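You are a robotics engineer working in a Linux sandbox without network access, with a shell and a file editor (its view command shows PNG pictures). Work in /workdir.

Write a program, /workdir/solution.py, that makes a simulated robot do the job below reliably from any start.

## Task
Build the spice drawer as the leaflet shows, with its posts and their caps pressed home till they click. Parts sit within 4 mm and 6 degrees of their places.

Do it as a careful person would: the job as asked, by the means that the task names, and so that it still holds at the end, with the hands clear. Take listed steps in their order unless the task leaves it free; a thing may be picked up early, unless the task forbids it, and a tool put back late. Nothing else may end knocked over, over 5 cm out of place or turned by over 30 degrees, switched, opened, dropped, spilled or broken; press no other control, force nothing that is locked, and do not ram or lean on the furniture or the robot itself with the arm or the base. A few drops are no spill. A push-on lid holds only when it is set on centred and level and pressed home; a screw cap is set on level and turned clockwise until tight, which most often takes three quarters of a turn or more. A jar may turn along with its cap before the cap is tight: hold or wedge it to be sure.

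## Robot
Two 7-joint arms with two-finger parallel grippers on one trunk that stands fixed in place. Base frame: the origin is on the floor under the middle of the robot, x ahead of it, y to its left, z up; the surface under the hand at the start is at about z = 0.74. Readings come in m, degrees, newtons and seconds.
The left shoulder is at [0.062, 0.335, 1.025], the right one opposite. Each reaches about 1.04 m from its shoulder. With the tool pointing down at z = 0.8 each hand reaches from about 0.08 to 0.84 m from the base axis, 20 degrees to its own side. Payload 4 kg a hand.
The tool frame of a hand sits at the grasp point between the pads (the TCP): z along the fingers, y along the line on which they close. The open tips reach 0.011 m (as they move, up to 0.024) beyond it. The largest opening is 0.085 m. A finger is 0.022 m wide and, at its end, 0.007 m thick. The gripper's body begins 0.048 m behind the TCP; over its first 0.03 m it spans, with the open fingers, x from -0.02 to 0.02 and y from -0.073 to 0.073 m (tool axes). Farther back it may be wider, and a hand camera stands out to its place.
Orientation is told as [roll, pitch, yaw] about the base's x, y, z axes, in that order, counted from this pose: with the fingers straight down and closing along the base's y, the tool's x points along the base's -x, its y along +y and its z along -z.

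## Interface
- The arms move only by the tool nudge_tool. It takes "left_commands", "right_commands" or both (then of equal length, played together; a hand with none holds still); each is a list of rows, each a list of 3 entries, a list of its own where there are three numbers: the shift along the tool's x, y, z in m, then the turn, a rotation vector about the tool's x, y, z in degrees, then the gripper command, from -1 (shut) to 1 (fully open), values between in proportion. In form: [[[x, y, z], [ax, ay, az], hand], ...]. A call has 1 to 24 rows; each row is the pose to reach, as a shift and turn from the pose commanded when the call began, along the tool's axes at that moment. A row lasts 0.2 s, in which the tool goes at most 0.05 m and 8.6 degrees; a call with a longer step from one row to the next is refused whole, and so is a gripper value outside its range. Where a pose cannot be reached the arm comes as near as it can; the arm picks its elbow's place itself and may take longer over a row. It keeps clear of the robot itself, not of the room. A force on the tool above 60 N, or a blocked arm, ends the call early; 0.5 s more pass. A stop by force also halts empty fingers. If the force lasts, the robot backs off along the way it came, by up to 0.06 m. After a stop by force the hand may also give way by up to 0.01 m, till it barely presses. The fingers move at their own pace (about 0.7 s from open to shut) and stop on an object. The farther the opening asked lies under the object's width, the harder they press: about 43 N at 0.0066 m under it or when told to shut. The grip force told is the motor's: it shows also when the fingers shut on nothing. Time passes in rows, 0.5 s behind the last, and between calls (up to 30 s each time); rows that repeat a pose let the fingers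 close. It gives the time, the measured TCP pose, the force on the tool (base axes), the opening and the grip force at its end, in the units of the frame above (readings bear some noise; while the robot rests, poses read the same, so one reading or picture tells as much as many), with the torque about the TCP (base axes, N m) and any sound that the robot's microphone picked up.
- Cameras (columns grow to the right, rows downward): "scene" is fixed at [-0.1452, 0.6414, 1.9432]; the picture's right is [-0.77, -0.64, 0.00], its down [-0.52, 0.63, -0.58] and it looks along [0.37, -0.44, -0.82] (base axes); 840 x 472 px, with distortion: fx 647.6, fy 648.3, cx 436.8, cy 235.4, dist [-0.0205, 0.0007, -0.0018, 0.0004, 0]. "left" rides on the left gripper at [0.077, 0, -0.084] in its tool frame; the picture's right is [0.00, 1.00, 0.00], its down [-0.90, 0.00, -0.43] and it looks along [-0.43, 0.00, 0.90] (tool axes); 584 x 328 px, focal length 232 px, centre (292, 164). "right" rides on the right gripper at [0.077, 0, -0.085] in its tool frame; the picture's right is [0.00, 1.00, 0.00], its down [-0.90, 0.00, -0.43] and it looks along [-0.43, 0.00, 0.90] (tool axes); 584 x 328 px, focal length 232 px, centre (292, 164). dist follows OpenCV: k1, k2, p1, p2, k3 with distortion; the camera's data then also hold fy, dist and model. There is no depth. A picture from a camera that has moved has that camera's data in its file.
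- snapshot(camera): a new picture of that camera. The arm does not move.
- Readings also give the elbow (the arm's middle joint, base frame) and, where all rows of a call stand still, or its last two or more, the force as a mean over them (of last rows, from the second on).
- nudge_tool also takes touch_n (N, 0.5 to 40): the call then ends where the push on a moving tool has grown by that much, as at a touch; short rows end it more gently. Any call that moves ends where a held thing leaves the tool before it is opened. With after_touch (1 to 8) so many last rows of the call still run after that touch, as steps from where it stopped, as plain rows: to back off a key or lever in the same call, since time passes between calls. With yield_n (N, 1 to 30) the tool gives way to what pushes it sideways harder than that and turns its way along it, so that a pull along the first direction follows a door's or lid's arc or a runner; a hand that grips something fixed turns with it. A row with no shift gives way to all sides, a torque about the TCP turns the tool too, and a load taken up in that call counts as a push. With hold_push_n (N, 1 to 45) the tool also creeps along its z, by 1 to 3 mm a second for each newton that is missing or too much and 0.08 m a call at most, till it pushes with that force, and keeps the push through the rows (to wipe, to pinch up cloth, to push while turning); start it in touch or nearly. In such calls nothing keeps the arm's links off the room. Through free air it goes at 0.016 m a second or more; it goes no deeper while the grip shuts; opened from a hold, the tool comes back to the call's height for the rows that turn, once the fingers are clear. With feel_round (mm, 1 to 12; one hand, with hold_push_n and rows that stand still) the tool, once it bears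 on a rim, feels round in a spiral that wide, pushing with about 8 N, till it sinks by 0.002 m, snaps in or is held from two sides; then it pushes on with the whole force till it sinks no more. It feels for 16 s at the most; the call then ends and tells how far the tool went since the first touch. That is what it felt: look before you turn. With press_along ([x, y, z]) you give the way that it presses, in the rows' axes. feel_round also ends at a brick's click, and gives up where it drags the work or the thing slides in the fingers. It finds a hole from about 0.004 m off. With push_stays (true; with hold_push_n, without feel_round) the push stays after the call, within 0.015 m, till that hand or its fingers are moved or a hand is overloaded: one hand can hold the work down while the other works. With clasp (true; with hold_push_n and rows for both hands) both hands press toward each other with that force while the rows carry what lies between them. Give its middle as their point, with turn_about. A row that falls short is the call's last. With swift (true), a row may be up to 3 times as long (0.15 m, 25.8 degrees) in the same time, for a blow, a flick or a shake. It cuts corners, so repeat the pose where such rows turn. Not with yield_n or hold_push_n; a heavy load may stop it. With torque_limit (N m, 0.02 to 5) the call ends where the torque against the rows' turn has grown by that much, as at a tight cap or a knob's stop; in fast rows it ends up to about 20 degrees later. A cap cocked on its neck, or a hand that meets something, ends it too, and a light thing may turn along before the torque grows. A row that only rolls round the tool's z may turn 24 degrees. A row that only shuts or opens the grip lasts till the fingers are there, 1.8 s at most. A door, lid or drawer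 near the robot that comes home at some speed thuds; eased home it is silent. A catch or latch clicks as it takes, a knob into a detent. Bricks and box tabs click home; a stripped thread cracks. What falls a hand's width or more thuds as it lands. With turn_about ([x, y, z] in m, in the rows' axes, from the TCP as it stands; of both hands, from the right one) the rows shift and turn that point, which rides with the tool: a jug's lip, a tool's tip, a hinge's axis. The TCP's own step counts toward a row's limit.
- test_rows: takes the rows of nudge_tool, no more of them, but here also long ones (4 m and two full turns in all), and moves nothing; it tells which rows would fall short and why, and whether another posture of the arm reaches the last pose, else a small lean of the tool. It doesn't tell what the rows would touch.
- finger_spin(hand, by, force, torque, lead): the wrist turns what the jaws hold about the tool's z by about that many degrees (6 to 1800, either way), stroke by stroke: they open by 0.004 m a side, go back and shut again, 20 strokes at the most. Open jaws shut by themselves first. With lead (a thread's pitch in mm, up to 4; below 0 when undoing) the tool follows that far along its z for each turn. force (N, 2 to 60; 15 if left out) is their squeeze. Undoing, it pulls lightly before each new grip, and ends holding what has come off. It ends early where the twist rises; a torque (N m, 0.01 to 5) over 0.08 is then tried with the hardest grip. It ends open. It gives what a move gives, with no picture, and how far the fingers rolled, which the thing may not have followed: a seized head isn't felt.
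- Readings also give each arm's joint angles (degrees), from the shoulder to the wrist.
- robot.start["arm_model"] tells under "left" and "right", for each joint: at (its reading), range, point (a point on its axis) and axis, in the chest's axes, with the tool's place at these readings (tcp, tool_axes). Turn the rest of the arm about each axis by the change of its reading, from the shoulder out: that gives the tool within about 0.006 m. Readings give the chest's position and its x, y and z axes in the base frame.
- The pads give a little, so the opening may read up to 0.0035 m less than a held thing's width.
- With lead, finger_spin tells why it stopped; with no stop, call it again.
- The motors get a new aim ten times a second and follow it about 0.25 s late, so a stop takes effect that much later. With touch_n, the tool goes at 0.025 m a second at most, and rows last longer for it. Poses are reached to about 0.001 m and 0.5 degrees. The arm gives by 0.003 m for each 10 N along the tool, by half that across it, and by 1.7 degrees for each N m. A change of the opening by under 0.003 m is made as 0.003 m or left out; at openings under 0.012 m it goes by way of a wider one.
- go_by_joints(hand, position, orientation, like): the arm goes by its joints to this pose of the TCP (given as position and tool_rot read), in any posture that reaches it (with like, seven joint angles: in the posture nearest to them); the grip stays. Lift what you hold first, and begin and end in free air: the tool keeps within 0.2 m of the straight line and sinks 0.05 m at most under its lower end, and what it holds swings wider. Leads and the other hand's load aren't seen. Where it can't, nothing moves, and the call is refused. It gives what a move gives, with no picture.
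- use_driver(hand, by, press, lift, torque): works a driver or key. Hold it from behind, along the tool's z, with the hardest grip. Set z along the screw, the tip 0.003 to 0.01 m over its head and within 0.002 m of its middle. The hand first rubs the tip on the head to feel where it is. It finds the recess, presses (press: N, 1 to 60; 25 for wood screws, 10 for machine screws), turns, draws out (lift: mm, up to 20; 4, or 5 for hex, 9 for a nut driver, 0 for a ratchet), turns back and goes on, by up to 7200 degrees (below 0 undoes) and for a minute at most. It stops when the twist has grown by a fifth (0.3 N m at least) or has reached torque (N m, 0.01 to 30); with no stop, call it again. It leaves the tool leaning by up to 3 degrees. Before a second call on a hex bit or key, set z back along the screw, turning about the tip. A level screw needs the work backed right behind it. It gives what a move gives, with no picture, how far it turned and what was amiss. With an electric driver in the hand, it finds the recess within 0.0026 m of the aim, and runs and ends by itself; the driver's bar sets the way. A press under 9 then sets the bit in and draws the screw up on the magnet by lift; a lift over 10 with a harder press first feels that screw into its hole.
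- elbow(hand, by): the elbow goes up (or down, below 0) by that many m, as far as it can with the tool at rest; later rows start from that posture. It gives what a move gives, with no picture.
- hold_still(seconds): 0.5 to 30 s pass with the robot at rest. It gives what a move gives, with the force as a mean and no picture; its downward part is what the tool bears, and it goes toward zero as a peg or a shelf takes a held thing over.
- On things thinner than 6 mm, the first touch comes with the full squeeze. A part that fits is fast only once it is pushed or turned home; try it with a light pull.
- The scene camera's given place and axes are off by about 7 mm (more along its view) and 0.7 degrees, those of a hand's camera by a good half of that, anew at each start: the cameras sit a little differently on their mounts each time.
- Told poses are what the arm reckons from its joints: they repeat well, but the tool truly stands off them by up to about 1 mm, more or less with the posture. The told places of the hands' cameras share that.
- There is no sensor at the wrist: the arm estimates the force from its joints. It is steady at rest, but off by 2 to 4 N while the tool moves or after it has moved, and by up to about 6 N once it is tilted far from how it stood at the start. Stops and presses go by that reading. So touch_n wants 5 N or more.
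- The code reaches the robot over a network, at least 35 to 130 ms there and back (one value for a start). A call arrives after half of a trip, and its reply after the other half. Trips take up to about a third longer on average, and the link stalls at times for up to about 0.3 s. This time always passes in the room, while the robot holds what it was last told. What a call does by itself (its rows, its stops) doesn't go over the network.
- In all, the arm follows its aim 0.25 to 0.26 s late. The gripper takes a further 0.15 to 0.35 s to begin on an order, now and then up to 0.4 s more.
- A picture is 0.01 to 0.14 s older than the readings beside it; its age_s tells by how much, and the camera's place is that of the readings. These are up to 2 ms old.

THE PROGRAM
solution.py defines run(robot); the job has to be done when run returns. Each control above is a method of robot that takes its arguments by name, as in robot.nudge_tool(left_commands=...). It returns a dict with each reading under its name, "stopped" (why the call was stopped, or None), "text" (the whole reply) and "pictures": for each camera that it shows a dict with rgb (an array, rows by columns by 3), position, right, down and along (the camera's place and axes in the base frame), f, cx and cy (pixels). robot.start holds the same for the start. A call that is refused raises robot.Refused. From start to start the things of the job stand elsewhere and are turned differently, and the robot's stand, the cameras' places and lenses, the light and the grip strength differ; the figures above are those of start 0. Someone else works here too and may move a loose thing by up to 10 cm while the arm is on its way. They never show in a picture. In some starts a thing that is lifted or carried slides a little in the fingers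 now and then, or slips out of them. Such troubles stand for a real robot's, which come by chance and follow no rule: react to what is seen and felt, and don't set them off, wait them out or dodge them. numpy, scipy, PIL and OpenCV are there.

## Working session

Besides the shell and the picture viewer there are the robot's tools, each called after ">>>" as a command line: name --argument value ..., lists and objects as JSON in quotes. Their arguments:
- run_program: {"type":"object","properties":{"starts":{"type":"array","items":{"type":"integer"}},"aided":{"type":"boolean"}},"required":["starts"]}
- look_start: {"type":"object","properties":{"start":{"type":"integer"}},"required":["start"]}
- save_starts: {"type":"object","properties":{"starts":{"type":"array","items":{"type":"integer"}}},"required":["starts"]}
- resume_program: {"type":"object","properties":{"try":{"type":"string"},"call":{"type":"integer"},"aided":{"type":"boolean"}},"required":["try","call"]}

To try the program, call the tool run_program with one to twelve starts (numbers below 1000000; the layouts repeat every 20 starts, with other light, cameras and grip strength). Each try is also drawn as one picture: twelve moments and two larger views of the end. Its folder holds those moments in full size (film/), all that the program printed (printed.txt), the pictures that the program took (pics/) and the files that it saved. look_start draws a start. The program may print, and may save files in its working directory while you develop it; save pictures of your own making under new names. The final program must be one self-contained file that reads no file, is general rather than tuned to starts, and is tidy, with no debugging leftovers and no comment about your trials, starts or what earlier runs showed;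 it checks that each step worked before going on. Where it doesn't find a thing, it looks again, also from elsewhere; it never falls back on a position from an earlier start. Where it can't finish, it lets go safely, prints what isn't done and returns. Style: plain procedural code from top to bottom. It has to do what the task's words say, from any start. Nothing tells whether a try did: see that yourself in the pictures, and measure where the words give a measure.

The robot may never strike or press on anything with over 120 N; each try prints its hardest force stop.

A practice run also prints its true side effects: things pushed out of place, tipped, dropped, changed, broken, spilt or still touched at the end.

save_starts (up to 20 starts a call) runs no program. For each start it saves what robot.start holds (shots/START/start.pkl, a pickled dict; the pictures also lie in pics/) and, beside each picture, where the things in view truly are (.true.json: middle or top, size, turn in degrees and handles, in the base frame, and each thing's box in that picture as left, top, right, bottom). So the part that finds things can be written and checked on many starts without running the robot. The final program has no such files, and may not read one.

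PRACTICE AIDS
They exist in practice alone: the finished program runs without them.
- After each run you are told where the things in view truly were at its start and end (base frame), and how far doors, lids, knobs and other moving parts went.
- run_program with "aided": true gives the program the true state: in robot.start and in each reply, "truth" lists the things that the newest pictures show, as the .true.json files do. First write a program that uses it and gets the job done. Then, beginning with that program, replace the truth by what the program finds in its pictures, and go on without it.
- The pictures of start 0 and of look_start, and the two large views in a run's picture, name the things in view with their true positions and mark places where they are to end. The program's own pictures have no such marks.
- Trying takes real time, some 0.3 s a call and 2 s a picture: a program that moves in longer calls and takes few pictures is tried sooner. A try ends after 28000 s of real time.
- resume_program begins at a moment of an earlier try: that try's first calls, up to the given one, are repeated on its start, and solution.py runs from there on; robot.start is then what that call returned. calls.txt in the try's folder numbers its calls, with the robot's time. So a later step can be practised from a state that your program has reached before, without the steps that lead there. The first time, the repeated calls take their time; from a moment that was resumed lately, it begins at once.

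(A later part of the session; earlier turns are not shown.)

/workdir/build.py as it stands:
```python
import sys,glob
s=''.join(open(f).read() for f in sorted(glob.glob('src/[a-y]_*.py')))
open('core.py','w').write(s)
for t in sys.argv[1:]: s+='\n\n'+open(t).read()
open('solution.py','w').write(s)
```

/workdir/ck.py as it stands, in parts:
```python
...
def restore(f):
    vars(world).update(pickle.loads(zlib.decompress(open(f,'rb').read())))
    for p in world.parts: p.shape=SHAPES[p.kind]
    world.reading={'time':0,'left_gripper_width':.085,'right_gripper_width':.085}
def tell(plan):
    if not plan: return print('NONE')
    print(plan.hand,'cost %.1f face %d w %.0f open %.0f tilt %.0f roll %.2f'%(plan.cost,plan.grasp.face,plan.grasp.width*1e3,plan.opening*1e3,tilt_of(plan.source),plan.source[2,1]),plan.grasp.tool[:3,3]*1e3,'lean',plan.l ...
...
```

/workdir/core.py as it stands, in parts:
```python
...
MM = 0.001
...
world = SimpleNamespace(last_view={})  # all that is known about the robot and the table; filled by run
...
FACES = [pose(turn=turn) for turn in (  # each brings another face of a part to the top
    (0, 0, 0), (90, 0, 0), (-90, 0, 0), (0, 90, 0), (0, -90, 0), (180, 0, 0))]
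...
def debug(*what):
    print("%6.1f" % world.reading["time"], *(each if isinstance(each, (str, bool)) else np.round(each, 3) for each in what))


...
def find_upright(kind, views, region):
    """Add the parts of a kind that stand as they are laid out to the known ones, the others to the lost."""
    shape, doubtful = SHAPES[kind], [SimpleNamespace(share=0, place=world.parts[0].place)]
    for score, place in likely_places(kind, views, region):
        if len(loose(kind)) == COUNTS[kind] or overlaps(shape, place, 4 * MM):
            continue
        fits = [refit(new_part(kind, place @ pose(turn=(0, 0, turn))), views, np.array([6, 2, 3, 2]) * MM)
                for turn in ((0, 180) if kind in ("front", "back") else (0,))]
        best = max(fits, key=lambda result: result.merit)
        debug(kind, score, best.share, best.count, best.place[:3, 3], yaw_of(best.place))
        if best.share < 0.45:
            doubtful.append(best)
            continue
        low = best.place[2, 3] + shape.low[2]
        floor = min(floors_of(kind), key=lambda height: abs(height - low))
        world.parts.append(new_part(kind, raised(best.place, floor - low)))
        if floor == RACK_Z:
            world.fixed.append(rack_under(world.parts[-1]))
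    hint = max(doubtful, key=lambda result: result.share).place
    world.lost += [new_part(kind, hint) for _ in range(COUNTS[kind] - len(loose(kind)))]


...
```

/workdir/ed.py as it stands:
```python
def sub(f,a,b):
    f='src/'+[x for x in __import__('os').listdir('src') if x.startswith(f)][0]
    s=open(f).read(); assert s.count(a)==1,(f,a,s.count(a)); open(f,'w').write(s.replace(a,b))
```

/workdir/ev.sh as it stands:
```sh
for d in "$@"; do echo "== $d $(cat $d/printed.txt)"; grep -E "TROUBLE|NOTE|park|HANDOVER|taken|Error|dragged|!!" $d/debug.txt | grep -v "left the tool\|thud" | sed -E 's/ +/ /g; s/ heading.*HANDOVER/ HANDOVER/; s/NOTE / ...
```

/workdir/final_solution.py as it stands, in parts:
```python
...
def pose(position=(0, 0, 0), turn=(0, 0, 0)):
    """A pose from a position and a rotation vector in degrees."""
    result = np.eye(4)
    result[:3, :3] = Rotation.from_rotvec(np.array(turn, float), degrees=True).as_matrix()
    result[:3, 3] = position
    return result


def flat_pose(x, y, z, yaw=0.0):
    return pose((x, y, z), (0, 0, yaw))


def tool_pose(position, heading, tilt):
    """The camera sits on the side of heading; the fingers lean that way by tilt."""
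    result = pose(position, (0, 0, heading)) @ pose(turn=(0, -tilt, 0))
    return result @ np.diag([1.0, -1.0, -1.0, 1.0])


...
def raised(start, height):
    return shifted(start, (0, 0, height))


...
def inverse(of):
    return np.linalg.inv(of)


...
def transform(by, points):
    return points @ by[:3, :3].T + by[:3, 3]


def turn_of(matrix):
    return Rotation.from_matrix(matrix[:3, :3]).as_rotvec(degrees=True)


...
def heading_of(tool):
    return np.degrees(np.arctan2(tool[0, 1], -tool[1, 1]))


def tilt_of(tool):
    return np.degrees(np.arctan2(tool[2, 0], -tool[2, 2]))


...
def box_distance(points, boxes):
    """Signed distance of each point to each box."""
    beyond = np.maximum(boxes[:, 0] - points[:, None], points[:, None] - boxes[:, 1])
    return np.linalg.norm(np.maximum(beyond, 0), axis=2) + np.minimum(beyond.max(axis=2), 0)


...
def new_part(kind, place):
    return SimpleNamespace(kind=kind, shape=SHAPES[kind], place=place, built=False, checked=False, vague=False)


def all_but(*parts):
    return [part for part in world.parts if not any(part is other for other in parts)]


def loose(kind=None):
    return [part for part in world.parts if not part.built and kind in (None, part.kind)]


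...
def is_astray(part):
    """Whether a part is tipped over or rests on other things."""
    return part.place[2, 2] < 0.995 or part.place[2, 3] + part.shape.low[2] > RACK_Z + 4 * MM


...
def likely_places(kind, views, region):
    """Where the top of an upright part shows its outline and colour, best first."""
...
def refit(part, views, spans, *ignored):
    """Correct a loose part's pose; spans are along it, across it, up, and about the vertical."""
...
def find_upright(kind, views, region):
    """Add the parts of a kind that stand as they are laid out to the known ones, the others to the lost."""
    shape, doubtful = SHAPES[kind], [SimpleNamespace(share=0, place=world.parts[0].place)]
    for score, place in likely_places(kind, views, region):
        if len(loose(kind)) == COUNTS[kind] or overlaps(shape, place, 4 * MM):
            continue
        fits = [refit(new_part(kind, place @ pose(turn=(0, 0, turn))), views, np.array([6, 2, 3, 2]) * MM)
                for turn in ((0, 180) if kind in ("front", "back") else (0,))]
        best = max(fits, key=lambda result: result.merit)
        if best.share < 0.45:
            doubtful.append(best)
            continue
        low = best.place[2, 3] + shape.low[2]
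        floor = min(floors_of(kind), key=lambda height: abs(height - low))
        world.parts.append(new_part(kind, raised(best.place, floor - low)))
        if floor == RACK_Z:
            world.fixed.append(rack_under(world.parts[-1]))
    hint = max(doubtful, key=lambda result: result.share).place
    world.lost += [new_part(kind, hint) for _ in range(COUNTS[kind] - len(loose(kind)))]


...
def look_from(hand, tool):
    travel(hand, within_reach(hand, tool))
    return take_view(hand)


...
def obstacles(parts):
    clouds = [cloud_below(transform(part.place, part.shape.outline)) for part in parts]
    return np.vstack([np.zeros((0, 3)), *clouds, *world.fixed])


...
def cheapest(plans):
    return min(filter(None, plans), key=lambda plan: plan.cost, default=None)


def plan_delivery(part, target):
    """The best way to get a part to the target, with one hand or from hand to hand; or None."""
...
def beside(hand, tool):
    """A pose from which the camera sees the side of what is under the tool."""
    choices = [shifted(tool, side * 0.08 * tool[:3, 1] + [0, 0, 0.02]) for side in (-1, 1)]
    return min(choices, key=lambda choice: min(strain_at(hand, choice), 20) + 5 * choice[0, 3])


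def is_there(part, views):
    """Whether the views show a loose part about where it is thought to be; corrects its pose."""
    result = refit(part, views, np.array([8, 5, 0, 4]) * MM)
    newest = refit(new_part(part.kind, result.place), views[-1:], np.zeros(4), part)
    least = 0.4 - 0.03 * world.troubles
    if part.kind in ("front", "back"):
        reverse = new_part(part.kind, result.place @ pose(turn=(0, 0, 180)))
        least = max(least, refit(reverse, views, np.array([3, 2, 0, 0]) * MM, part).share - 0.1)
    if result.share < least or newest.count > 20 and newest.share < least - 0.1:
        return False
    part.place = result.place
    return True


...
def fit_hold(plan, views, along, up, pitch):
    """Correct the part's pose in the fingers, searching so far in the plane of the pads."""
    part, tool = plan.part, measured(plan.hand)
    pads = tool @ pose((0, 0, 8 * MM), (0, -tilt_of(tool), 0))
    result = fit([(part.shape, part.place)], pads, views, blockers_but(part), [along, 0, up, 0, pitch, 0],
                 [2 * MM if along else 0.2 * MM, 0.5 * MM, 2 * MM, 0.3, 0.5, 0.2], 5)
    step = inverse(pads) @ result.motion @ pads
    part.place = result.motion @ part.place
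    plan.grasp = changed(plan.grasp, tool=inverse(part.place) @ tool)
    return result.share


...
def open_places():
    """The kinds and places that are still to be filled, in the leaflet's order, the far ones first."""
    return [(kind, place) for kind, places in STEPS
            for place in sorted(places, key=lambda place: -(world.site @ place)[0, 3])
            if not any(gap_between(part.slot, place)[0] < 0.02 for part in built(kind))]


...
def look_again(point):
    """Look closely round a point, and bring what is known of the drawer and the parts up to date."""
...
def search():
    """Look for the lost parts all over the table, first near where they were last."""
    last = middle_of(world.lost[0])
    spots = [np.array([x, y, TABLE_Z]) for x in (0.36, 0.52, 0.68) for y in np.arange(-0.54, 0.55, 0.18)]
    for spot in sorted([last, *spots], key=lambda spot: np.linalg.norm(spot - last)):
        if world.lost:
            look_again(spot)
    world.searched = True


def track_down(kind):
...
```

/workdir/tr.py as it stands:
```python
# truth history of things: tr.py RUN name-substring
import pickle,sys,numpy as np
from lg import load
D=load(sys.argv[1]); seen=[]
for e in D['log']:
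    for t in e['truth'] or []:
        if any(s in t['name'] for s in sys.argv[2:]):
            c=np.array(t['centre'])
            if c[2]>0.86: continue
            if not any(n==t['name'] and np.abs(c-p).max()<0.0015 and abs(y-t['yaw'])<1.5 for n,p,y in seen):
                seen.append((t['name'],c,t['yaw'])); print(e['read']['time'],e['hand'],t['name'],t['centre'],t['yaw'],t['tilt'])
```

```bash
cd /workdir; W=150 sh ev.sh runs/028_start117 runs/028_start118 runs/028_start121; cat show.py
```

```text
== runs/028_start117 FAILED RuntimeError('the post cannot be gripped where it lies') 3
 350.5 INJECT post [ 0.58 -0.21 0.96]
 353.7 TROUBLE Trouble( the post has slipped out [ 0.58 -0.21 0.92]
 392.8 found post [ 0.68 -0.23 0.77] [ 0.08 0.97 -0.23] 88.347
 448.0 found post [ 0.68 -0.23 0.77] [ 0.12 0.96 -0.23] 87.918
 448.0 drag post right -0.176 [ 0.68 -0.23 0.77] [-0.02 0. 0. ] [-0.01 -0. 0.02] 0.0 0.0
 502.6 dragged [-21.06 2. 0.64] [0.2 0.6 9.4]
 504.4 TROUBLE Trouble( the post cannot be gripped where it lies [ 0.66 -0.23 0.77]
 545.9 found post [ 0.67 -0.23 0.77] [-0. 0.95 -0.31] 89.531
 545.9 drag post right -0.243 [ 0.67 -0.23 0.77] [-0.04 0. 0. ] [-0.01 0. 0.02] 0.0 0.0
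 602.1 dragged [-36.32 1.43 -4.65] [-5.1 -0.6 7.8]
 603.8 TROUBLE Trouble( the post cannot be gripped where it lies [ 0.63 -0.23 0.77]
 646.8 found post [ 0.62 -0.23 0.77] [0. 0.9 0.44] 90.048
 646.8 TROUBLE Trouble( the post cannot be gripped where it lies [ 0.62 -0.23 0.77]
 715.2 found post [ 0.62 -0.23 0.77] [0.03 0.9 0.44] 90.902
 715.2 TROUBLE Trouble( the post cannot be gripped where it lies [ 0.62 -0.23 0.77]
 784.0 found post [ 0.62 -0.23 0.77] [-0.01 0.9 0.44] 89.772
 784.0 TROUBLE Trouble( the post cannot be gripped where it lies [ 0.62 -0.23 0.77]
 852.5 found post [ 0.62 -0.23 0.77] [0.02 0.9 0.44] 90.549
 852.5 TROUBLE Trouble( the post cannot be gripped where it lies [ 0.62 -0.23 0.77]
 921.2 found post [ 0.62 -0.23 0.77] [0.02 0.9 0.44] 90.549
 921.2 TROUBLE Trouble( the post cannot be gripped where it lies [ 0.62 -0.23 0.77]
 if reason: raise RuntimeError(reason)
RuntimeError: the post cannot be gripped where it lies
== runs/028_start118 FAILED RuntimeError('the cap is not where it was') 19
 148.8 park short rail left 6.727 [0.82 0.07] [0.48 0.12] 90.0
 602.9 INJECT front [0.64 0.09 0.94]
 606.4 TROUBLE Trouble( the front has slipped out [0.61 0.11 0.9 ]
 650.1 found front [0.69 0.14 0.78] [-0. -1. 0.01] -73.106
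 692.0 found front [0.69 0.14 0.78] [-0. -1. 0.01] -73.146
 692.0 BUILD front left 6.463 [0.66 0.13] to [0.59 0. ] HANDOVER
 732.5 TROUBLE Trouble( the front has slipped out [0.64 0.09 0.91]
 775.0 found front [0.65 0.11 0.78] [-0. -1. 0.01] -94.275
 775.0 BUILD front left 5.557 [0.62 0.11] to [0.59 0. ] HANDOVER
 852.3 taken 6.1 [ 3.1 -1.7 0.9] [-0.5 -2.2 -0.3]
1787.7 INJECT cap [ 0.55 -0.43 0.9 ]
1791.4 TROUBLE Trouble( the cap has slipped out [ 0.55 -0.43 0.88]
1828.7 found cap [ 0.57 -0.44 0.76] [-0.01 1. 0.02] 72.98
1828.7 park cap right 10.171 [ 0.56 -0.44] [ 0.53 -0.36] 90.0
1905.0 TROUBLE Trouble( no cap can be brought to its place [ 0.68 -0. 0.76]
1981.0 found cap [ 0.53 -0.36 0.76] [-0. 1. 0.] 90.311
1981.0 BUILD cap left 7.804 [ 0.52 -0.36] to [0.59 0.14] HANDOVER
2017.9 gone 0.0 0.0
2017.9 TROUBLE Trouble( the cap is not where it was [ 0.53 -0.36 0.76]
2055.9 found cap [ 0.53 -0.36 0.76] [-0. 1. 0.01] 90.32
2055.9 park cap right 10.066 [ 0.52 -0.36] [ 0.53 -0.36] 90.0
2126.1 TROUBLE Trouble( no cap can be brought to its place [ 0.68 -0. 0.76]
2194.9 found cap [ 0.53 -0.36 0.76] [-1. 0.01 -0.01] -24.385
2194.9 park cap right 10.062 [ 0.54 -0.36] [ 0.53 -0.36] 180.0
2264.9 TROUBLE Trouble( no cap can be brought to its place [ 0.68 -0. 0.76]
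2333.8 found cap [ 0.52 -0.36 0.76] [-1. 0. -0.01] -9.959
2333.8 park cap right 10.061 [ 0.53 -0.36] [ 0.53 -0.36] 180.0
2401.6 TROUBLE Trouble( no cap can be brought to its place [ 0.68 -0. 0.76]
2470.3 found cap [ 0.52 -0.36 0.76] [-0. 1. 0.] 90.009
2470.3 BUILD cap left 7.704 [ 0.51 -0.36] to [0.59 0.14] HANDOVER
2506.3 gone 0.0 0.0
2506.3 TROUBLE Trouble( the cap is not where it was [ 0.52 -0.36 0.76]
2543.7 found cap [ 0.52 -0.36 0.76] [-0. 1. 0.] 89.741
2543.7 BUILD cap left 7.617 [ 0.51 -0.36] to [0.59 0.14] HANDOVER
2581.6 gone 0.0 0.0
2581.6 TROUBLE Trouble( the cap is not where it was [ 0.52 -0.36 0.76]
 if reason: raise RuntimeError(reason)
RuntimeError: the cap is not where it was
== runs/028_start121 FAILED RuntimeError('the front is not where it was') 5
 493.4 INJECT front [0.5 0.43 0.95]
 496.5 TROUBLE Trouble( the front has slipped out [0.47 0.42 0.92]
 527.0 found front [0.46 0.43 0.76] [-0. 1. -0.05] -171.465
 527.0 BUILD front left 6.982 [0.47 0.4 ] to [0.47 0.07] HANDOVER
 553.7 gone 0.738 0.734
 553.7 TROUBLE Trouble( the front is not where it was [0.46 0.43 0.76]
 581.7 found front [0.46 0.43 0.76] [ 0. 1. -0.05] -171.464
 581.7 BUILD front left 6.985 [0.47 0.4 ] to [0.47 0.07] HANDOVER
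 604.8 gone 0.65 0.652
 604.8 TROUBLE Trouble( the front is not where it was [0.46 0.43 0.76]
 631.1 found front [0.46 0.43 0.76] [ 0. 1. -0.05] -171.462
 631.1 BUILD front left 6.98 [0.47 0.4 ] to [0.47 0.07] HANDOVER
 653.6 gone 0.674 0.674
 653.6 TROUBLE Trouble( the front is not where it was [0.46 0.43 0.76]
 680.0 found front [0.46 0.43 0.76] [ 0. 1. -0.05] -171.46
 680.0 BUILD front left 6.978 [0.47 0.4 ] to [0.47 0.07] HANDOVER
 702.1 gone 0.652 0.652
 702.1 TROUBLE Trouble( the front is not where it was [0.46 0.43 0.76]
 728.5 found front [0.46 0.43 0.76] [ 0. 1. -0.05] -171.452
 728.5 BUILD front left 6.98 [0.47 0.4 ] to [0.47 0.07] HANDOVER
 752.1 gone 0.652 0.652
 752.1 TROUBLE Trouble( the front is not where it was [0.46 0.43 0.76]
 778.5 found front [0.46 0.43 0.76] [ 0. 1. -0.05] -171.451
 778.5 BUILD front left 6.974 [0.47 0.4 ] to [0.47 0.07] HANDOVER
 804.2 gone 0.7 0.703
 804.2 TROUBLE Trouble( the front is not where it was [0.46 0.43 0.76]
 830.8 found front [0.53 0.44 0.76] [ 0. 1. -0.05] -171.442
 864.1 found front [0.53 0.44 0.76] [-0.01 1. -0.05] -171.356
 864.1 BUILD front left 6.325 [0.53 0.41] to [0.47 0.07] HANDOVER
 885.5 gone 0.474 0.471
 885.5 TROUBLE Trouble( the front is not where it was [0.53 0.44 0.76]
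 if reason: raise RuntimeError(reason)
RuntimeError: the front is not where it was
# show.py RUN time [time..]: views near these times with known parts drawn
from lg import *
D=load(sys.argv[1]); ims=[]
for t in sys.argv[2:]:
    i=int(t[1:]) if t[0]=='#' else at(D,float(t)); v=view_of(D,i)
    im=draw(v,[(p.shape,p.place) for p in world.parts if not p.built],2,blockers_but())
    im=cv2.resize(im,None,fx=.75,fy=.75,interpolation=cv2.INTER_AREA); cv2.putText(im,'#%d %.1f %s'%(i,v.e['read']['time'],v.hand),(3,14),0,0.5,(0,255,255),1); ims.append(im)
ims+=[ims[0]*0]*(len(ims)%2)
cv2.imwrite('o.png',np.vstack([np.hstack(ims[i:i+2]) for i in range(0,len(ims),2)]))
```

```bash
cd /workdir; export OMP_NUM_THREADS=1; python3 show.py runs/028_start121 505 515 552 553.7; awk '$1+0>=496 && $1+0<=556' runs/028_start121/debug.txt | cut -c1-200; python3 tr.py runs/028_start121 front; cat lg.py
```

```text
 496.5 TROUBLE Trouble( the front has slipped out [0.47 0.42 0.92]
 527.0   candidate front 0.465 0.732 [0.46 0.43 0.76] [-0.    1.   -0.05]
 527.0   candidate front 0.465 0.732 [0.46 0.43 0.76] [-0.    1.   -0.05]
 527.0   candidate front 0.465 0.732 [0.46 0.43 0.76] [-0.    1.   -0.05]
 527.0   candidate front 0.465 0.731 [0.46 0.43 0.76] [-0.    1.   -0.05]
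 527.0 NOTE found front [0.46 0.43 0.76] [-0.    1.   -0.05] -171.465
 527.0   confirm back 0.822 887 [0.   0.03 0.  ]
 527.0   confirm long divider 0.839 1130 [-2.92 -0.63  0.  ]
 527.0   confirm long rail 0.808 614 [2.39 4.16 0.  ]
 527.0   confirm front 0.729 1948 [ 0. -0.  0.]
 527.0 BUILD front left 6.982 [0.47 0.4 ] to [0.47 0.07] heading 8.537 tilt 5.002 [-53.67  16.12  33.  ] 0.082 HANDOVER
 552.2   confirm front 0.718 273 [ 0.21  0.47 -0.  ]
 553.7   confirm front 0.738 522 [ 0.1  -0.28 -0.  ]
 553.7 NOTE gone 0.738 0.734
 553.7 TROUBLE Trouble( the front is not where it was [0.46 0.43 0.76]
11.9 right drawer front [0.474, 0.557, 0.773] -172.0 0
514.2 left drawer front [0.464, 0.434, 0.756] -171.0 93
import pickle,glob,time,sys
from core import *
from off import draw,tile,tpose,layout_truth
np.set_printoptions(precision=2,suppress=True,linewidth=170)
def load(d):
    D=pickle.load(open(d+'/log.pkl','rb'))
    for f in sorted(glob.glob(d+'/log_*.pkl')): D['log']+=pickle.load(open(f,'rb'))
    world.camera_fix=D['fix']; world.white=D['white']
    world.arms={h:arm_geometry(D['start'],h) for h in HANDS}
    return D
def view_of(D,i):
    e=D['log'][i]; world.reading=e['read']
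    pic={**e['pic'],'rgb':cv2.imdecode(e['pic']['rgb'],1)}
    v=make_view(e['hand'],pic); v.e=e
    world.parts=[]
    for k,p,b in e['parts']:
        q=new_part(k,p); q.built=b; world.parts.append(q)
    return v
def overlay(v,s=3,held=True):
    b=[(p.shape,p.place) for p in world.parts if p.built]
    h=v.e['held']; hb=[]
    if h and h[1]==v.hand: hb=[(SHAPES[h[0]],v.tool@inverse(h[2]))]
    im=draw(v,b,s,[(p,sh.boxes) for sh,p in hb])
    if hb: im=draw(v,hb,s,(),(0,0,255),im)
    return im
def at(D,t):
    return int(np.argmin([abs(e['read']['time']-t) for e in D['log']]))
def pair(D,t):
    ii=[i for i,e in enumerate(D['log']) if abs(e['read']['time']-t)<0.06]
    return pair_at(D,ii[0])
def pair_at(D,i):
    side=view_of(D,i+1); own=view_of(D,i)
    k,h,g=own.e['held']; place=own.tool@inverse(g)
    part=min(loose(k),key=lambda p:np.linalg.norm(p.place[:3,3]-place[:3,3])); part.place=place
    plan=SimpleNamespace(hand=h,grasp=SimpleNamespace(tool=g.copy()))
    near=flat_pose(*place[:3,3],yaw_of(place))
    refit_drawer(own,near); side.told=inverse(fit_drawer(side,near,[3*MM,3*MM,MM,.1,.1,1]))@side.told
    return part,plan,own,side
```

View /workdir/o.png

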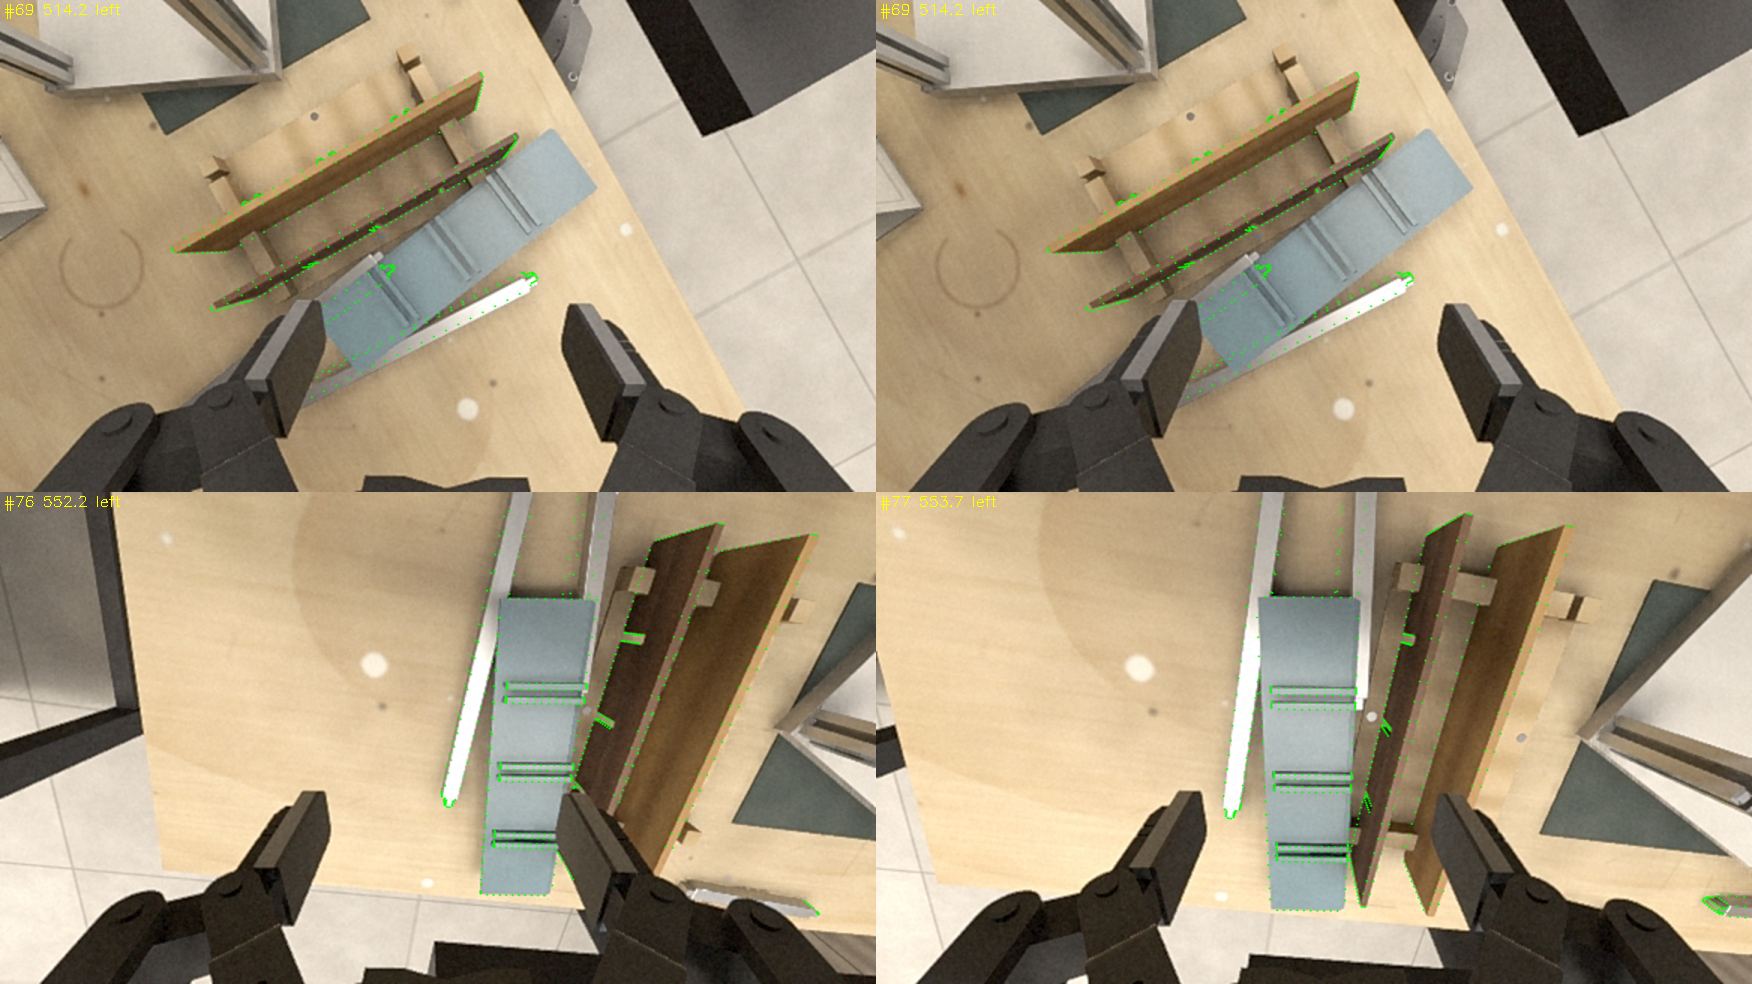

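```bash
cd /workdir; export OMP_NUM_THREADS=1; cp -r src src_v4; cat > /tmp/e.py <<'E'
from ed import sub
sub('f_','''    least = 0.4 - 0.03 * world.troubles
    if part.kind in ("front", "back"):
        reverse = new_part(part.kind, result.place @ pose(turn=(0, 0, 180)))
        least = max(least, refit(reverse, views, np.array([3, 2, 0, 0]) * MM, part).share - 0.1)
    debug("  confirm", part.kind, result.share, result.count, (result.place[:3, 3] - part.place[:3, 3]) * 1e3)
''','''    least = 0.4 - 0.03 * world.troubles
    debug("  confirm", part.kind, result.share, result.count, result.merit, (result.place[:3, 3] - part.place[:3, 3]) * 1e3)
    if part.kind in ("front", "back"):
        reverse = new_part(part.kind, result.place @ pose(turn=(0, 0, 180)))
        if refit(reverse, views, np.array([3, 2, 0, 0]) * MM, part).merit > result.merit + 0.07 * result.count:
            debug("NOTE reversed")
            return False
''')
sub('f_','''    step = inverse(pads) @ result.motion @ pads
    debug("  hold", result.share, result.count, step[:3, 3] * 1e3, turn_of(step))
''','''    debug("  hold", result.share, result.count, (inverse(pads) @ result.motion @ pads)[:3, 3] * 1e3, turn_of(inverse(pads) @ result.motion @ pads))
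''')
sub('d_f','''    for score, place in likely_places(kind, views, region):
        if len(loose''','''    for _, place in likely_places(kind, views, region):
        if len(loose''')
sub('d_f','debug(kind, score, best.share','debug(kind, best.share')
sub('g_','''            look_again(spot)
    world.searched = True
''','''            look_again(spot)
    world.searched = True
    world.troubles += bool(world.lost)
''')
E
python3 /tmp/e.py; python3 build.py dbg.py; python3 show.py runs/028_start118 1815 1828 2016 2017.9 2090 2100; awk '$1+0>=1828 && $1+0<=2020' runs/028_start118/debug.txt | cut -c1-200; ls runs/028_start118 | grep ck_ | tail -12; cat ck.py
```

```text
1828.7   candidate cap 0.418 0.858 [ 0.57 -0.44  0.76] [-0.01  1.    0.02]
1828.7   candidate cap 0.224 0.627 [ 0.57 -0.44  0.76] [-0.01 -0.97 -0.23]
1828.7   candidate cap 0.07 0.544 [ 0.6  -0.41  0.75] [-0.01 -0.1   0.99]
1828.7   candidate cap 0.117 0.49 [ 0.58 -0.44  0.76] [0.   0.01 1.  ]
1828.7 NOTE found cap [ 0.57 -0.44  0.76] [-0.01  1.    0.02] 72.98
1828.7   confirm cap 0.858 457 [ 0. -0.  0.]
1828.7 park cap right 10.171 [ 0.56 -0.44] [ 0.53 -0.36] 90.0
1878.3   confirm cap 0.84 81 [-0.05  0.24 -0.  ]
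1879.8   confirm cap 0.815 157 [-0.15 -0.07 -0.  ]
1884.5   confirm cap 0.872 180 [ 0.54 -0.04 -0.  ]
1890.0   gripped 13.6 [-0.04 -0.34 -0.12] [ 0.11 -0.12 -0.04] [ 4.9 -2.6  0.6]
1905.0 TROUBLE Trouble( no cap can be brought to its place [ 0.68 -0.    0.76]
1947.6   drawer right 0.704 8807 [ 0.15 -0.17  0.01] [ 0.  -0.   0.1]
1947.6   placed back 0.618 842 [ 0.78 -0.81  0.  ] [-0.   -0.   -0.06]
1947.6   placed long divider 0.796 692 [ 0.15 -0.12  0.  ] [ 0.    0.   -0.38]
1947.6   placed side 0.802 101 [1.03 1.37 0.  ] [ 0.   -0.   -0.14]
1947.6   placed side 0.747 95 [-0.1  -0.31  0.  ] [ 0.   -0.   -0.07]
1947.6   placed short divider 0.829 580 [-0.39  0.2   0.  ] [-0.   -0.   -0.09]
1947.6   placed short divider 0.813 589 [0.29 0.21 0.  ] [ 0.   -0.   -0.06]
1947.6   placed short divider 0.826 586 [-0.46  0.21  0.  ] [-0.   -0.    0.07]
1947.6   placed long rail 0.788 552 [ 0.06 -0.22  0.  ] [-0.   -0.    0.03]
1947.6   placed long rail 0.796 436 [0.22 0.34 0.  ] [-0.   -0.    0.08]
1947.6   placed short rail 0.759 295 [-0.08  0.37  0.  ] [-0.   -0.    0.04]
1947.6   placed short rail 0.841 441 [0.21 0.04 0.  ] [ 0.   -0.    0.42]
1947.6   confirm cap 0.932 265 [ 0.96 -0.88  0.  ]
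1947.6   placed front 0.468 780 [ 0.56 -0.23  0.  ] [-0.   -0.   -0.05]
1981.0   candidate cap 0.497 0.9 [ 0.53 -0.36  0.76] [-0.  1.  0.]
1981.0   candidate cap 0.464 0.871 [ 0.53 -0.36  0.76] [-1.    0.   -0.01]
1981.0   candidate cap 0.463 0.869 [ 0.53 -0.36  0.76] [-1.    0.   -0.01]
1981.0   candidate cap 0.25 0.704 [ 0.54 -0.36  0.76] [-0.    0.96  0.29]
1981.0 NOTE found cap [ 0.53 -0.36  0.76] [-0.  1.  0.] 90.311
1981.0   confirm cap 0.906 416 [0.02 0.   0.  ]
1981.0 BUILD cap left 7.804 [ 0.52 -0.36] to [0.59 0.14] heading 0.31 tilt 55.168 [ 0.   13.81 -1.5 ] 0.047 HANDOVER
2017.9   confirm cap 0.0 0 [0. 0. 0.]
2017.9 NOTE gone 0.0 0.0
2017.9 TROUBLE Trouble( the cap is not where it was [ 0.53 -0.36  0.76]
ck_0909.pkl
ck_0950.pkl
ck_0991.pkl
ck_1037.pkl
ck_1085.pkl
ck_1125.pkl
ck_1191.pkl
ck_1223.pkl
ck_1282.pkl
ck_1341.pkl
ck_1400.pkl
ck_1432.pkl
# offline planning from a checkpoint
from lg import *
import zlib
def restore(f):
    vars(world).update(pickle.loads(zlib.decompress(open(f,'rb').read())))
    for p in world.parts: p.shape=SHAPES[p.kind]
    world.reading={'time':0,'left_gripper_width':.085,'right_gripper_width':.085}
def tell(plan):
    if not plan: return print('NONE')
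    print(plan.hand,'cost %.1f face %d w %.0f open %.0f tilt %.0f roll %.2f'%(plan.cost,plan.grasp.face,plan.grasp.width*1e3,plan.opening*1e3,tilt_of(plan.source),plan.source[2,1]),plan.grasp.tool[:3,3]*1e3,'lean',plan.lean,'HAND' if plan.taker else '')
if __name__=='__main__':
  for f in sys.argv[1:]:
    restore(f); kind,place=open_places()[0]
    for part in filter(is_astray,loose()):
        t=time.time(); o=pick_options(part); print(part.kind,middle_of(part),part.place[2,:3],'low %.4f'%transform(part.place,part.shape.corners)[:,2].min(),len(o),len(with_room(o,room_at_source,obstacles(all_but(part)))),end=' ')
        if part.kind==kind: tell(plan_delivery(part,world.parts[0].place@place))
        print('%.1fs'%(time.time()-t))
```

View /workdir/o.png

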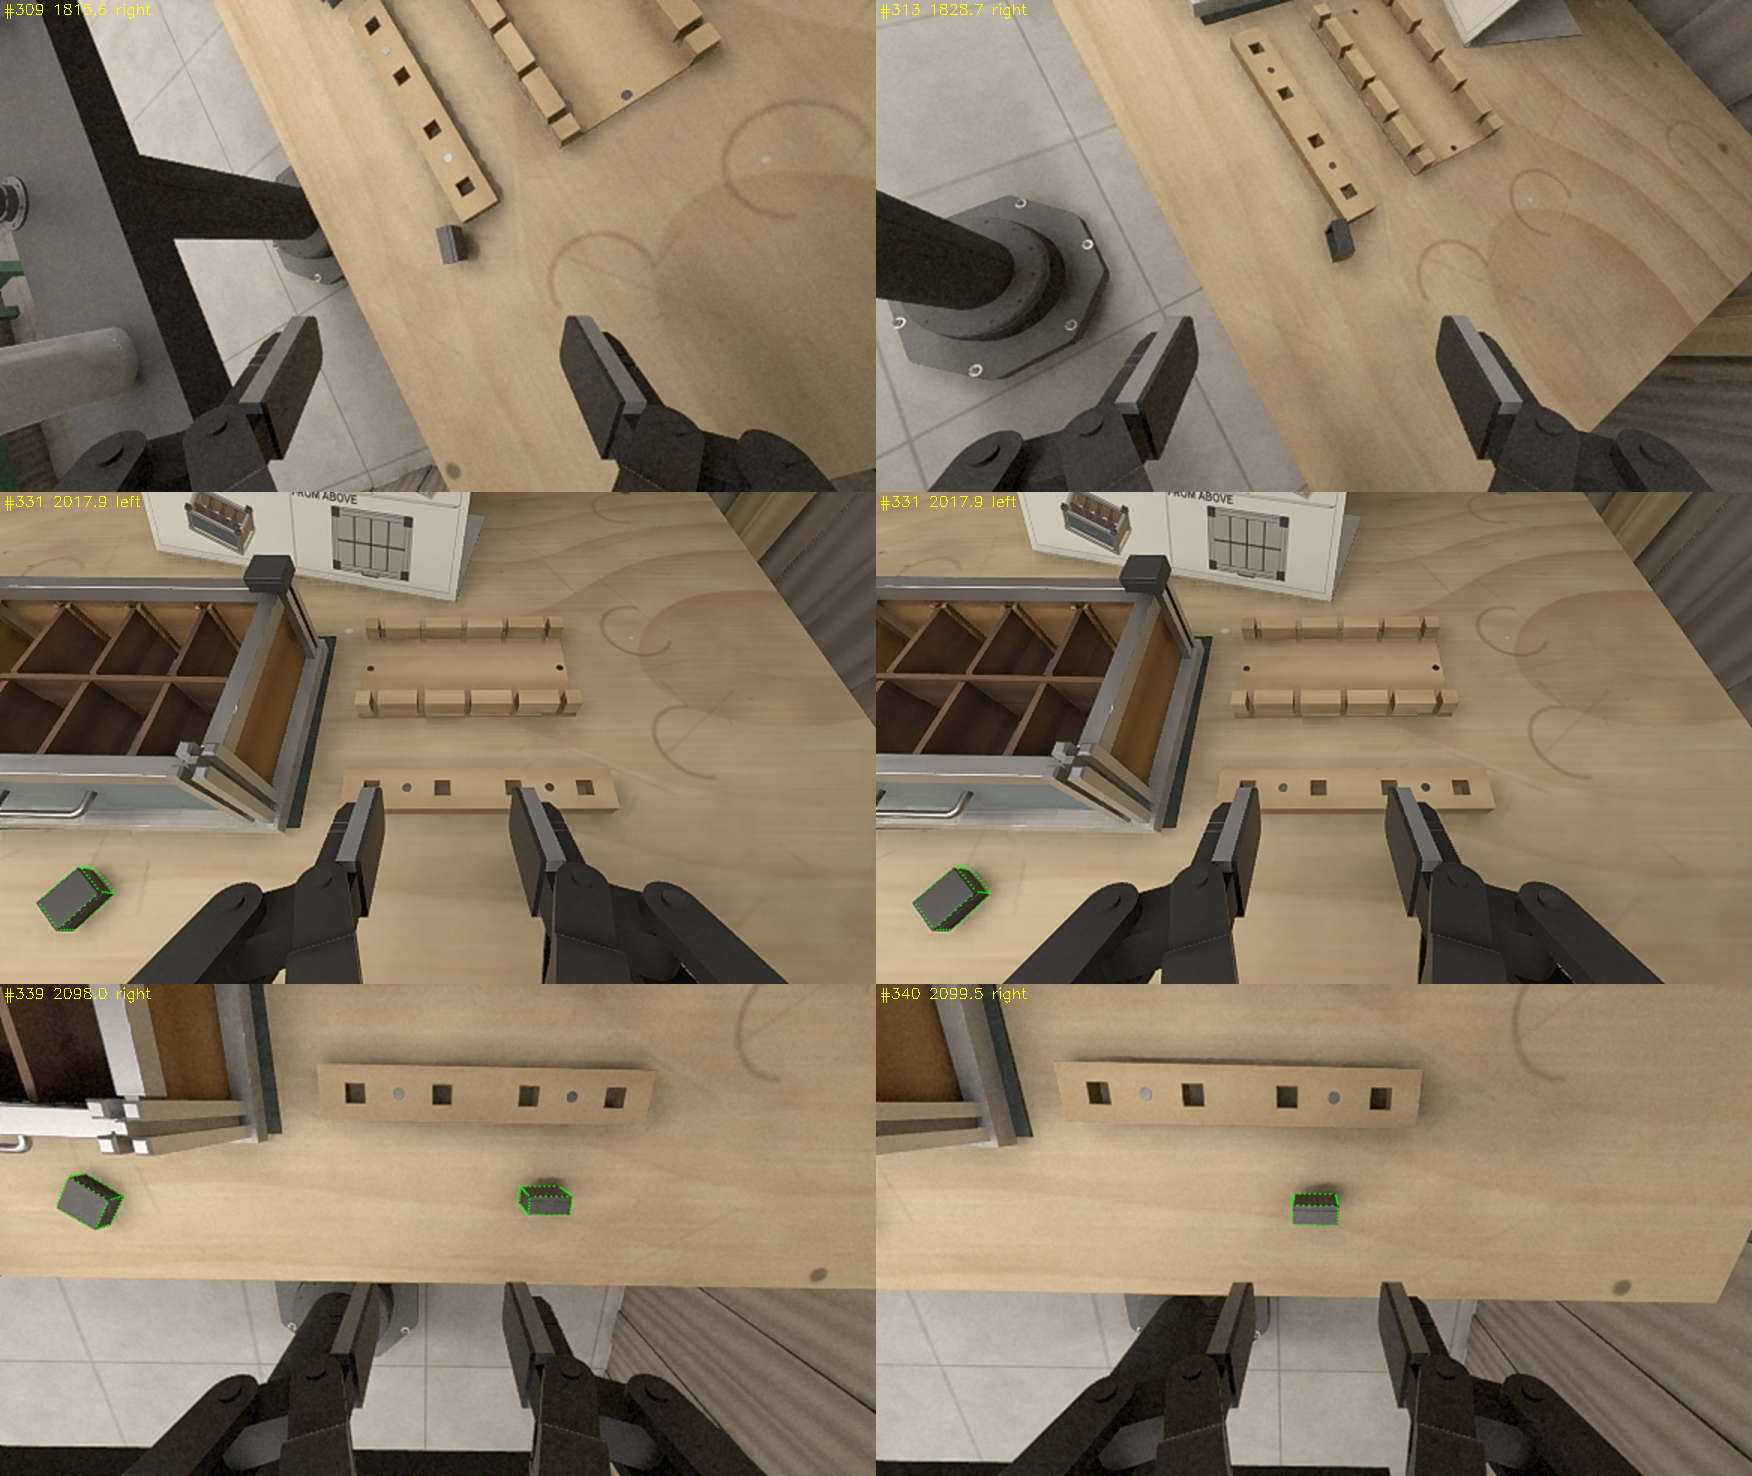

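```bash
cd /workdir; export OMP_NUM_THREADS=1; cat > t50.py <<'E'
from ck import *
restore('runs/028_start118/ck_1191.pkl')
cap=[p for p in loose('cap') if is_astray(p)][0]
rng=np.random.default_rng(int(sys.argv[2]))
face=int(sys.argv[1])
rest=FACES[face]; rest=raised(rest,TABLE_Z-transform(rest,cap.shape.corners)[:,2].min())
cloud=obstacles(all_but(cap)); n=0
while n<12:
    xy=rng.uniform([0.38,-0.5],[0.72,0.5]); yaw=rng.uniform(0,360)
    if np.linalg.norm(cloud[:,:2]-xy,axis=1).min()<0.03 or box_distance(transform(inverse(world.parts[0].place),np.array([[*xy,0.75]])),SHAPES['bottom'].hull).min()<0.02: continue
    n+=1
    cap.place=flat_pose(*xy,0,yaw)@rest
    t=time.time(); print(xy,int(yaw),end=' ')
    for k,pl in open_places():
        plan=plan_delivery(cap,world.parts[0].place@pl)
        if plan: break
    tell(plan); print('   %.1fs'%(time.time()-t),flush=True)
E
(python3 t50.py 1 0 > a.txt &) ; python3 t50.py 5 0 > b.txt; sleep 20; paste - - < a.txt; echo; paste - - < b.txt
```

```text
[0.39 0.31] 328 left cost 7.4 face 1 w 31 open 47 tilt 55 roll 0.00 [ 0.   13.81 -1.5 ] lean 0 HAND	   2.5s
[ 0.67 -0.47] 262 NONE	   10.5s
[0.44 0.36] 194 right cost 7.4 face 1 w 31 open 47 tilt 55 roll 0.00 [ 0.   13.81 -1.5 ] lean 0 HAND	   2.6s
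[ 0.48 -0.08] 10 right cost 7.7 face 1 w 31 open 47 tilt 55 roll 0.00 [ 0.   13.81 -1.5 ] lean 0 HAND	   5.0s
[0.42 0.17] 232 NONE	   11.8s

[0.39 0.31] 328 right cost 5.5 face 5 w 31 open 47 tilt 5 roll 0.00 [  0.     1.56 -12.31] lean 0 HAND	   1.0s
[ 0.67 -0.47] 262 right cost 5.5 face 5 w 31 open 47 tilt 5 roll 0.00 [ -1.56   0.   -12.31] lean 0 HAND	   0.7s
[0.44 0.36] 194 left cost 5.5 face 5 w 31 open 47 tilt 5 roll -0.00 [ -1.56   0.   -12.31] lean 0 HAND	   1.0s
[ 0.48 -0.08] 10 right cost 5.5 face 5 w 31 open 47 tilt 5 roll -0.00 [  0.     1.56 -12.31] lean 0 HAND	   1.7s
[0.42 0.17] 232 right cost 5.5 face 5 w 31 open 47 tilt 5 roll 0.00 [  0.     1.56 -12.31] lean 0 HAND	   1.2s
[0.55 0.39] 336 left cost 5.5 face 5 w 31 open 47 tilt 5 roll -0.00 [  0.     1.56 -12.31] lean 0 HAND	   1.0s
[0.5  0.07] 115 right cost 5.5 face 5 w 31 open 47 tilt 5 roll 0.00 [  1.56   0.   -12.31] lean 0 HAND	   2.2s
[0.41 0.33] 283 left cost 5.5 face 5 w 31 open 47 tilt 5 roll 0.00 [  0.    -1.56 -12.31] lean 0 HAND	   1.0s
[0.46 0.38] 21 left cost 5.5 face 5 w 31 open 47 tilt 5 roll 0.00 [ -1.56   0.   -12.31] lean 0 HAND	   1.0s
[ 0.49 -0.35] 162 right cost 5.5 face 5 w 31 open 47 tilt 5 roll 0.00 [ -1.56   0.   -12.31] lean 0 HAND	   1.0s
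[ 0.52 -0.3 ] 32 right cost 5.5 face 5 w 31 open 47 tilt 5 roll 0.00 [ -1.56   0.   -12.31] lean 0 HAND	   1.0s
[0.45 0.44] 131 left cost 5.5 face 5 w 31 open 47 tilt 5 roll 0.00 [  0.     1.56 -12.31] lean 0 HAND	   1.0s
```

```bash
cd /workdir; export OMP_NUM_THREADS=1; cat > /tmp/e.py <<'E'
from ed import sub
sub('e_','''    rest = FACES[cheapest(options).grasp.face]
''','''    rest = FACES[cheapest(options).grasp.face]
    if part.kind == "cap" and abs(rest[2, 2]) < 0.5:  # set down aslant, it topples from its edge onto its rim
        rest = pose(turn=(40, 0, 0))
''')
sub('f_','''    views = [look_from(hand, beside(hand, above))]
''','''    lookout = tool_pose(above[:3, 3], heading_of(above), np.clip(tilt_of(above), -10, 25))
    views = [look_from(hand, beside(hand, lookout))]
''')
E
python3 /tmp/e.py; python3 build.py dbg.py; python3 show.py runs/028_start117 378 385 392.8 530 635 646; python3 tr.py runs/028_start117 post side divider;  ls runs/028_start117 | grep ck_
```

```text
11.6 right drawer side [0.695, -0.165, 0.777] 0.0 0
11.6 right drawer side [0.695, -0.21, 0.777] 0.0 0
11.6 right short divider [0.695, -0.255, 0.773] 0.0 0
11.6 right short divider [0.695, -0.3, 0.773] 0.0 0
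11.6 right short divider [0.696, -0.391, 0.769] -22.0 0
11.6 right long divider [0.615, 0.38, 0.773] 0.0 0
11.6 right corner post [0.555, -0.17, 0.796] -90.0 0
11.6 right corner post [0.555, -0.23, 0.796] -90.0 0
11.6 right corner post [0.555, -0.29, 0.796] -90.0 0
218.4 right corner post [0.765, -0.078, 0.82] -167.0 0
232.4 right corner post [0.765, -0.078, 0.799] -168.0 0
291.5 left corner post [0.707, 0.188, 0.82] -78.0 0
304.7 left corner post [0.707, 0.188, 0.799] -78.0 0
376.6 right drawer side [0.736, -0.209, 0.777] -1.0 0
ck_0088.pkl
ck_0131.pkl
ck_0179.pkl
ck_0243.pkl
ck_0277.pkl
ck_0311.pkl
ck_0335.pkl
ck_0359.pkl
ck_0383.pkl
ck_0407.pkl
```

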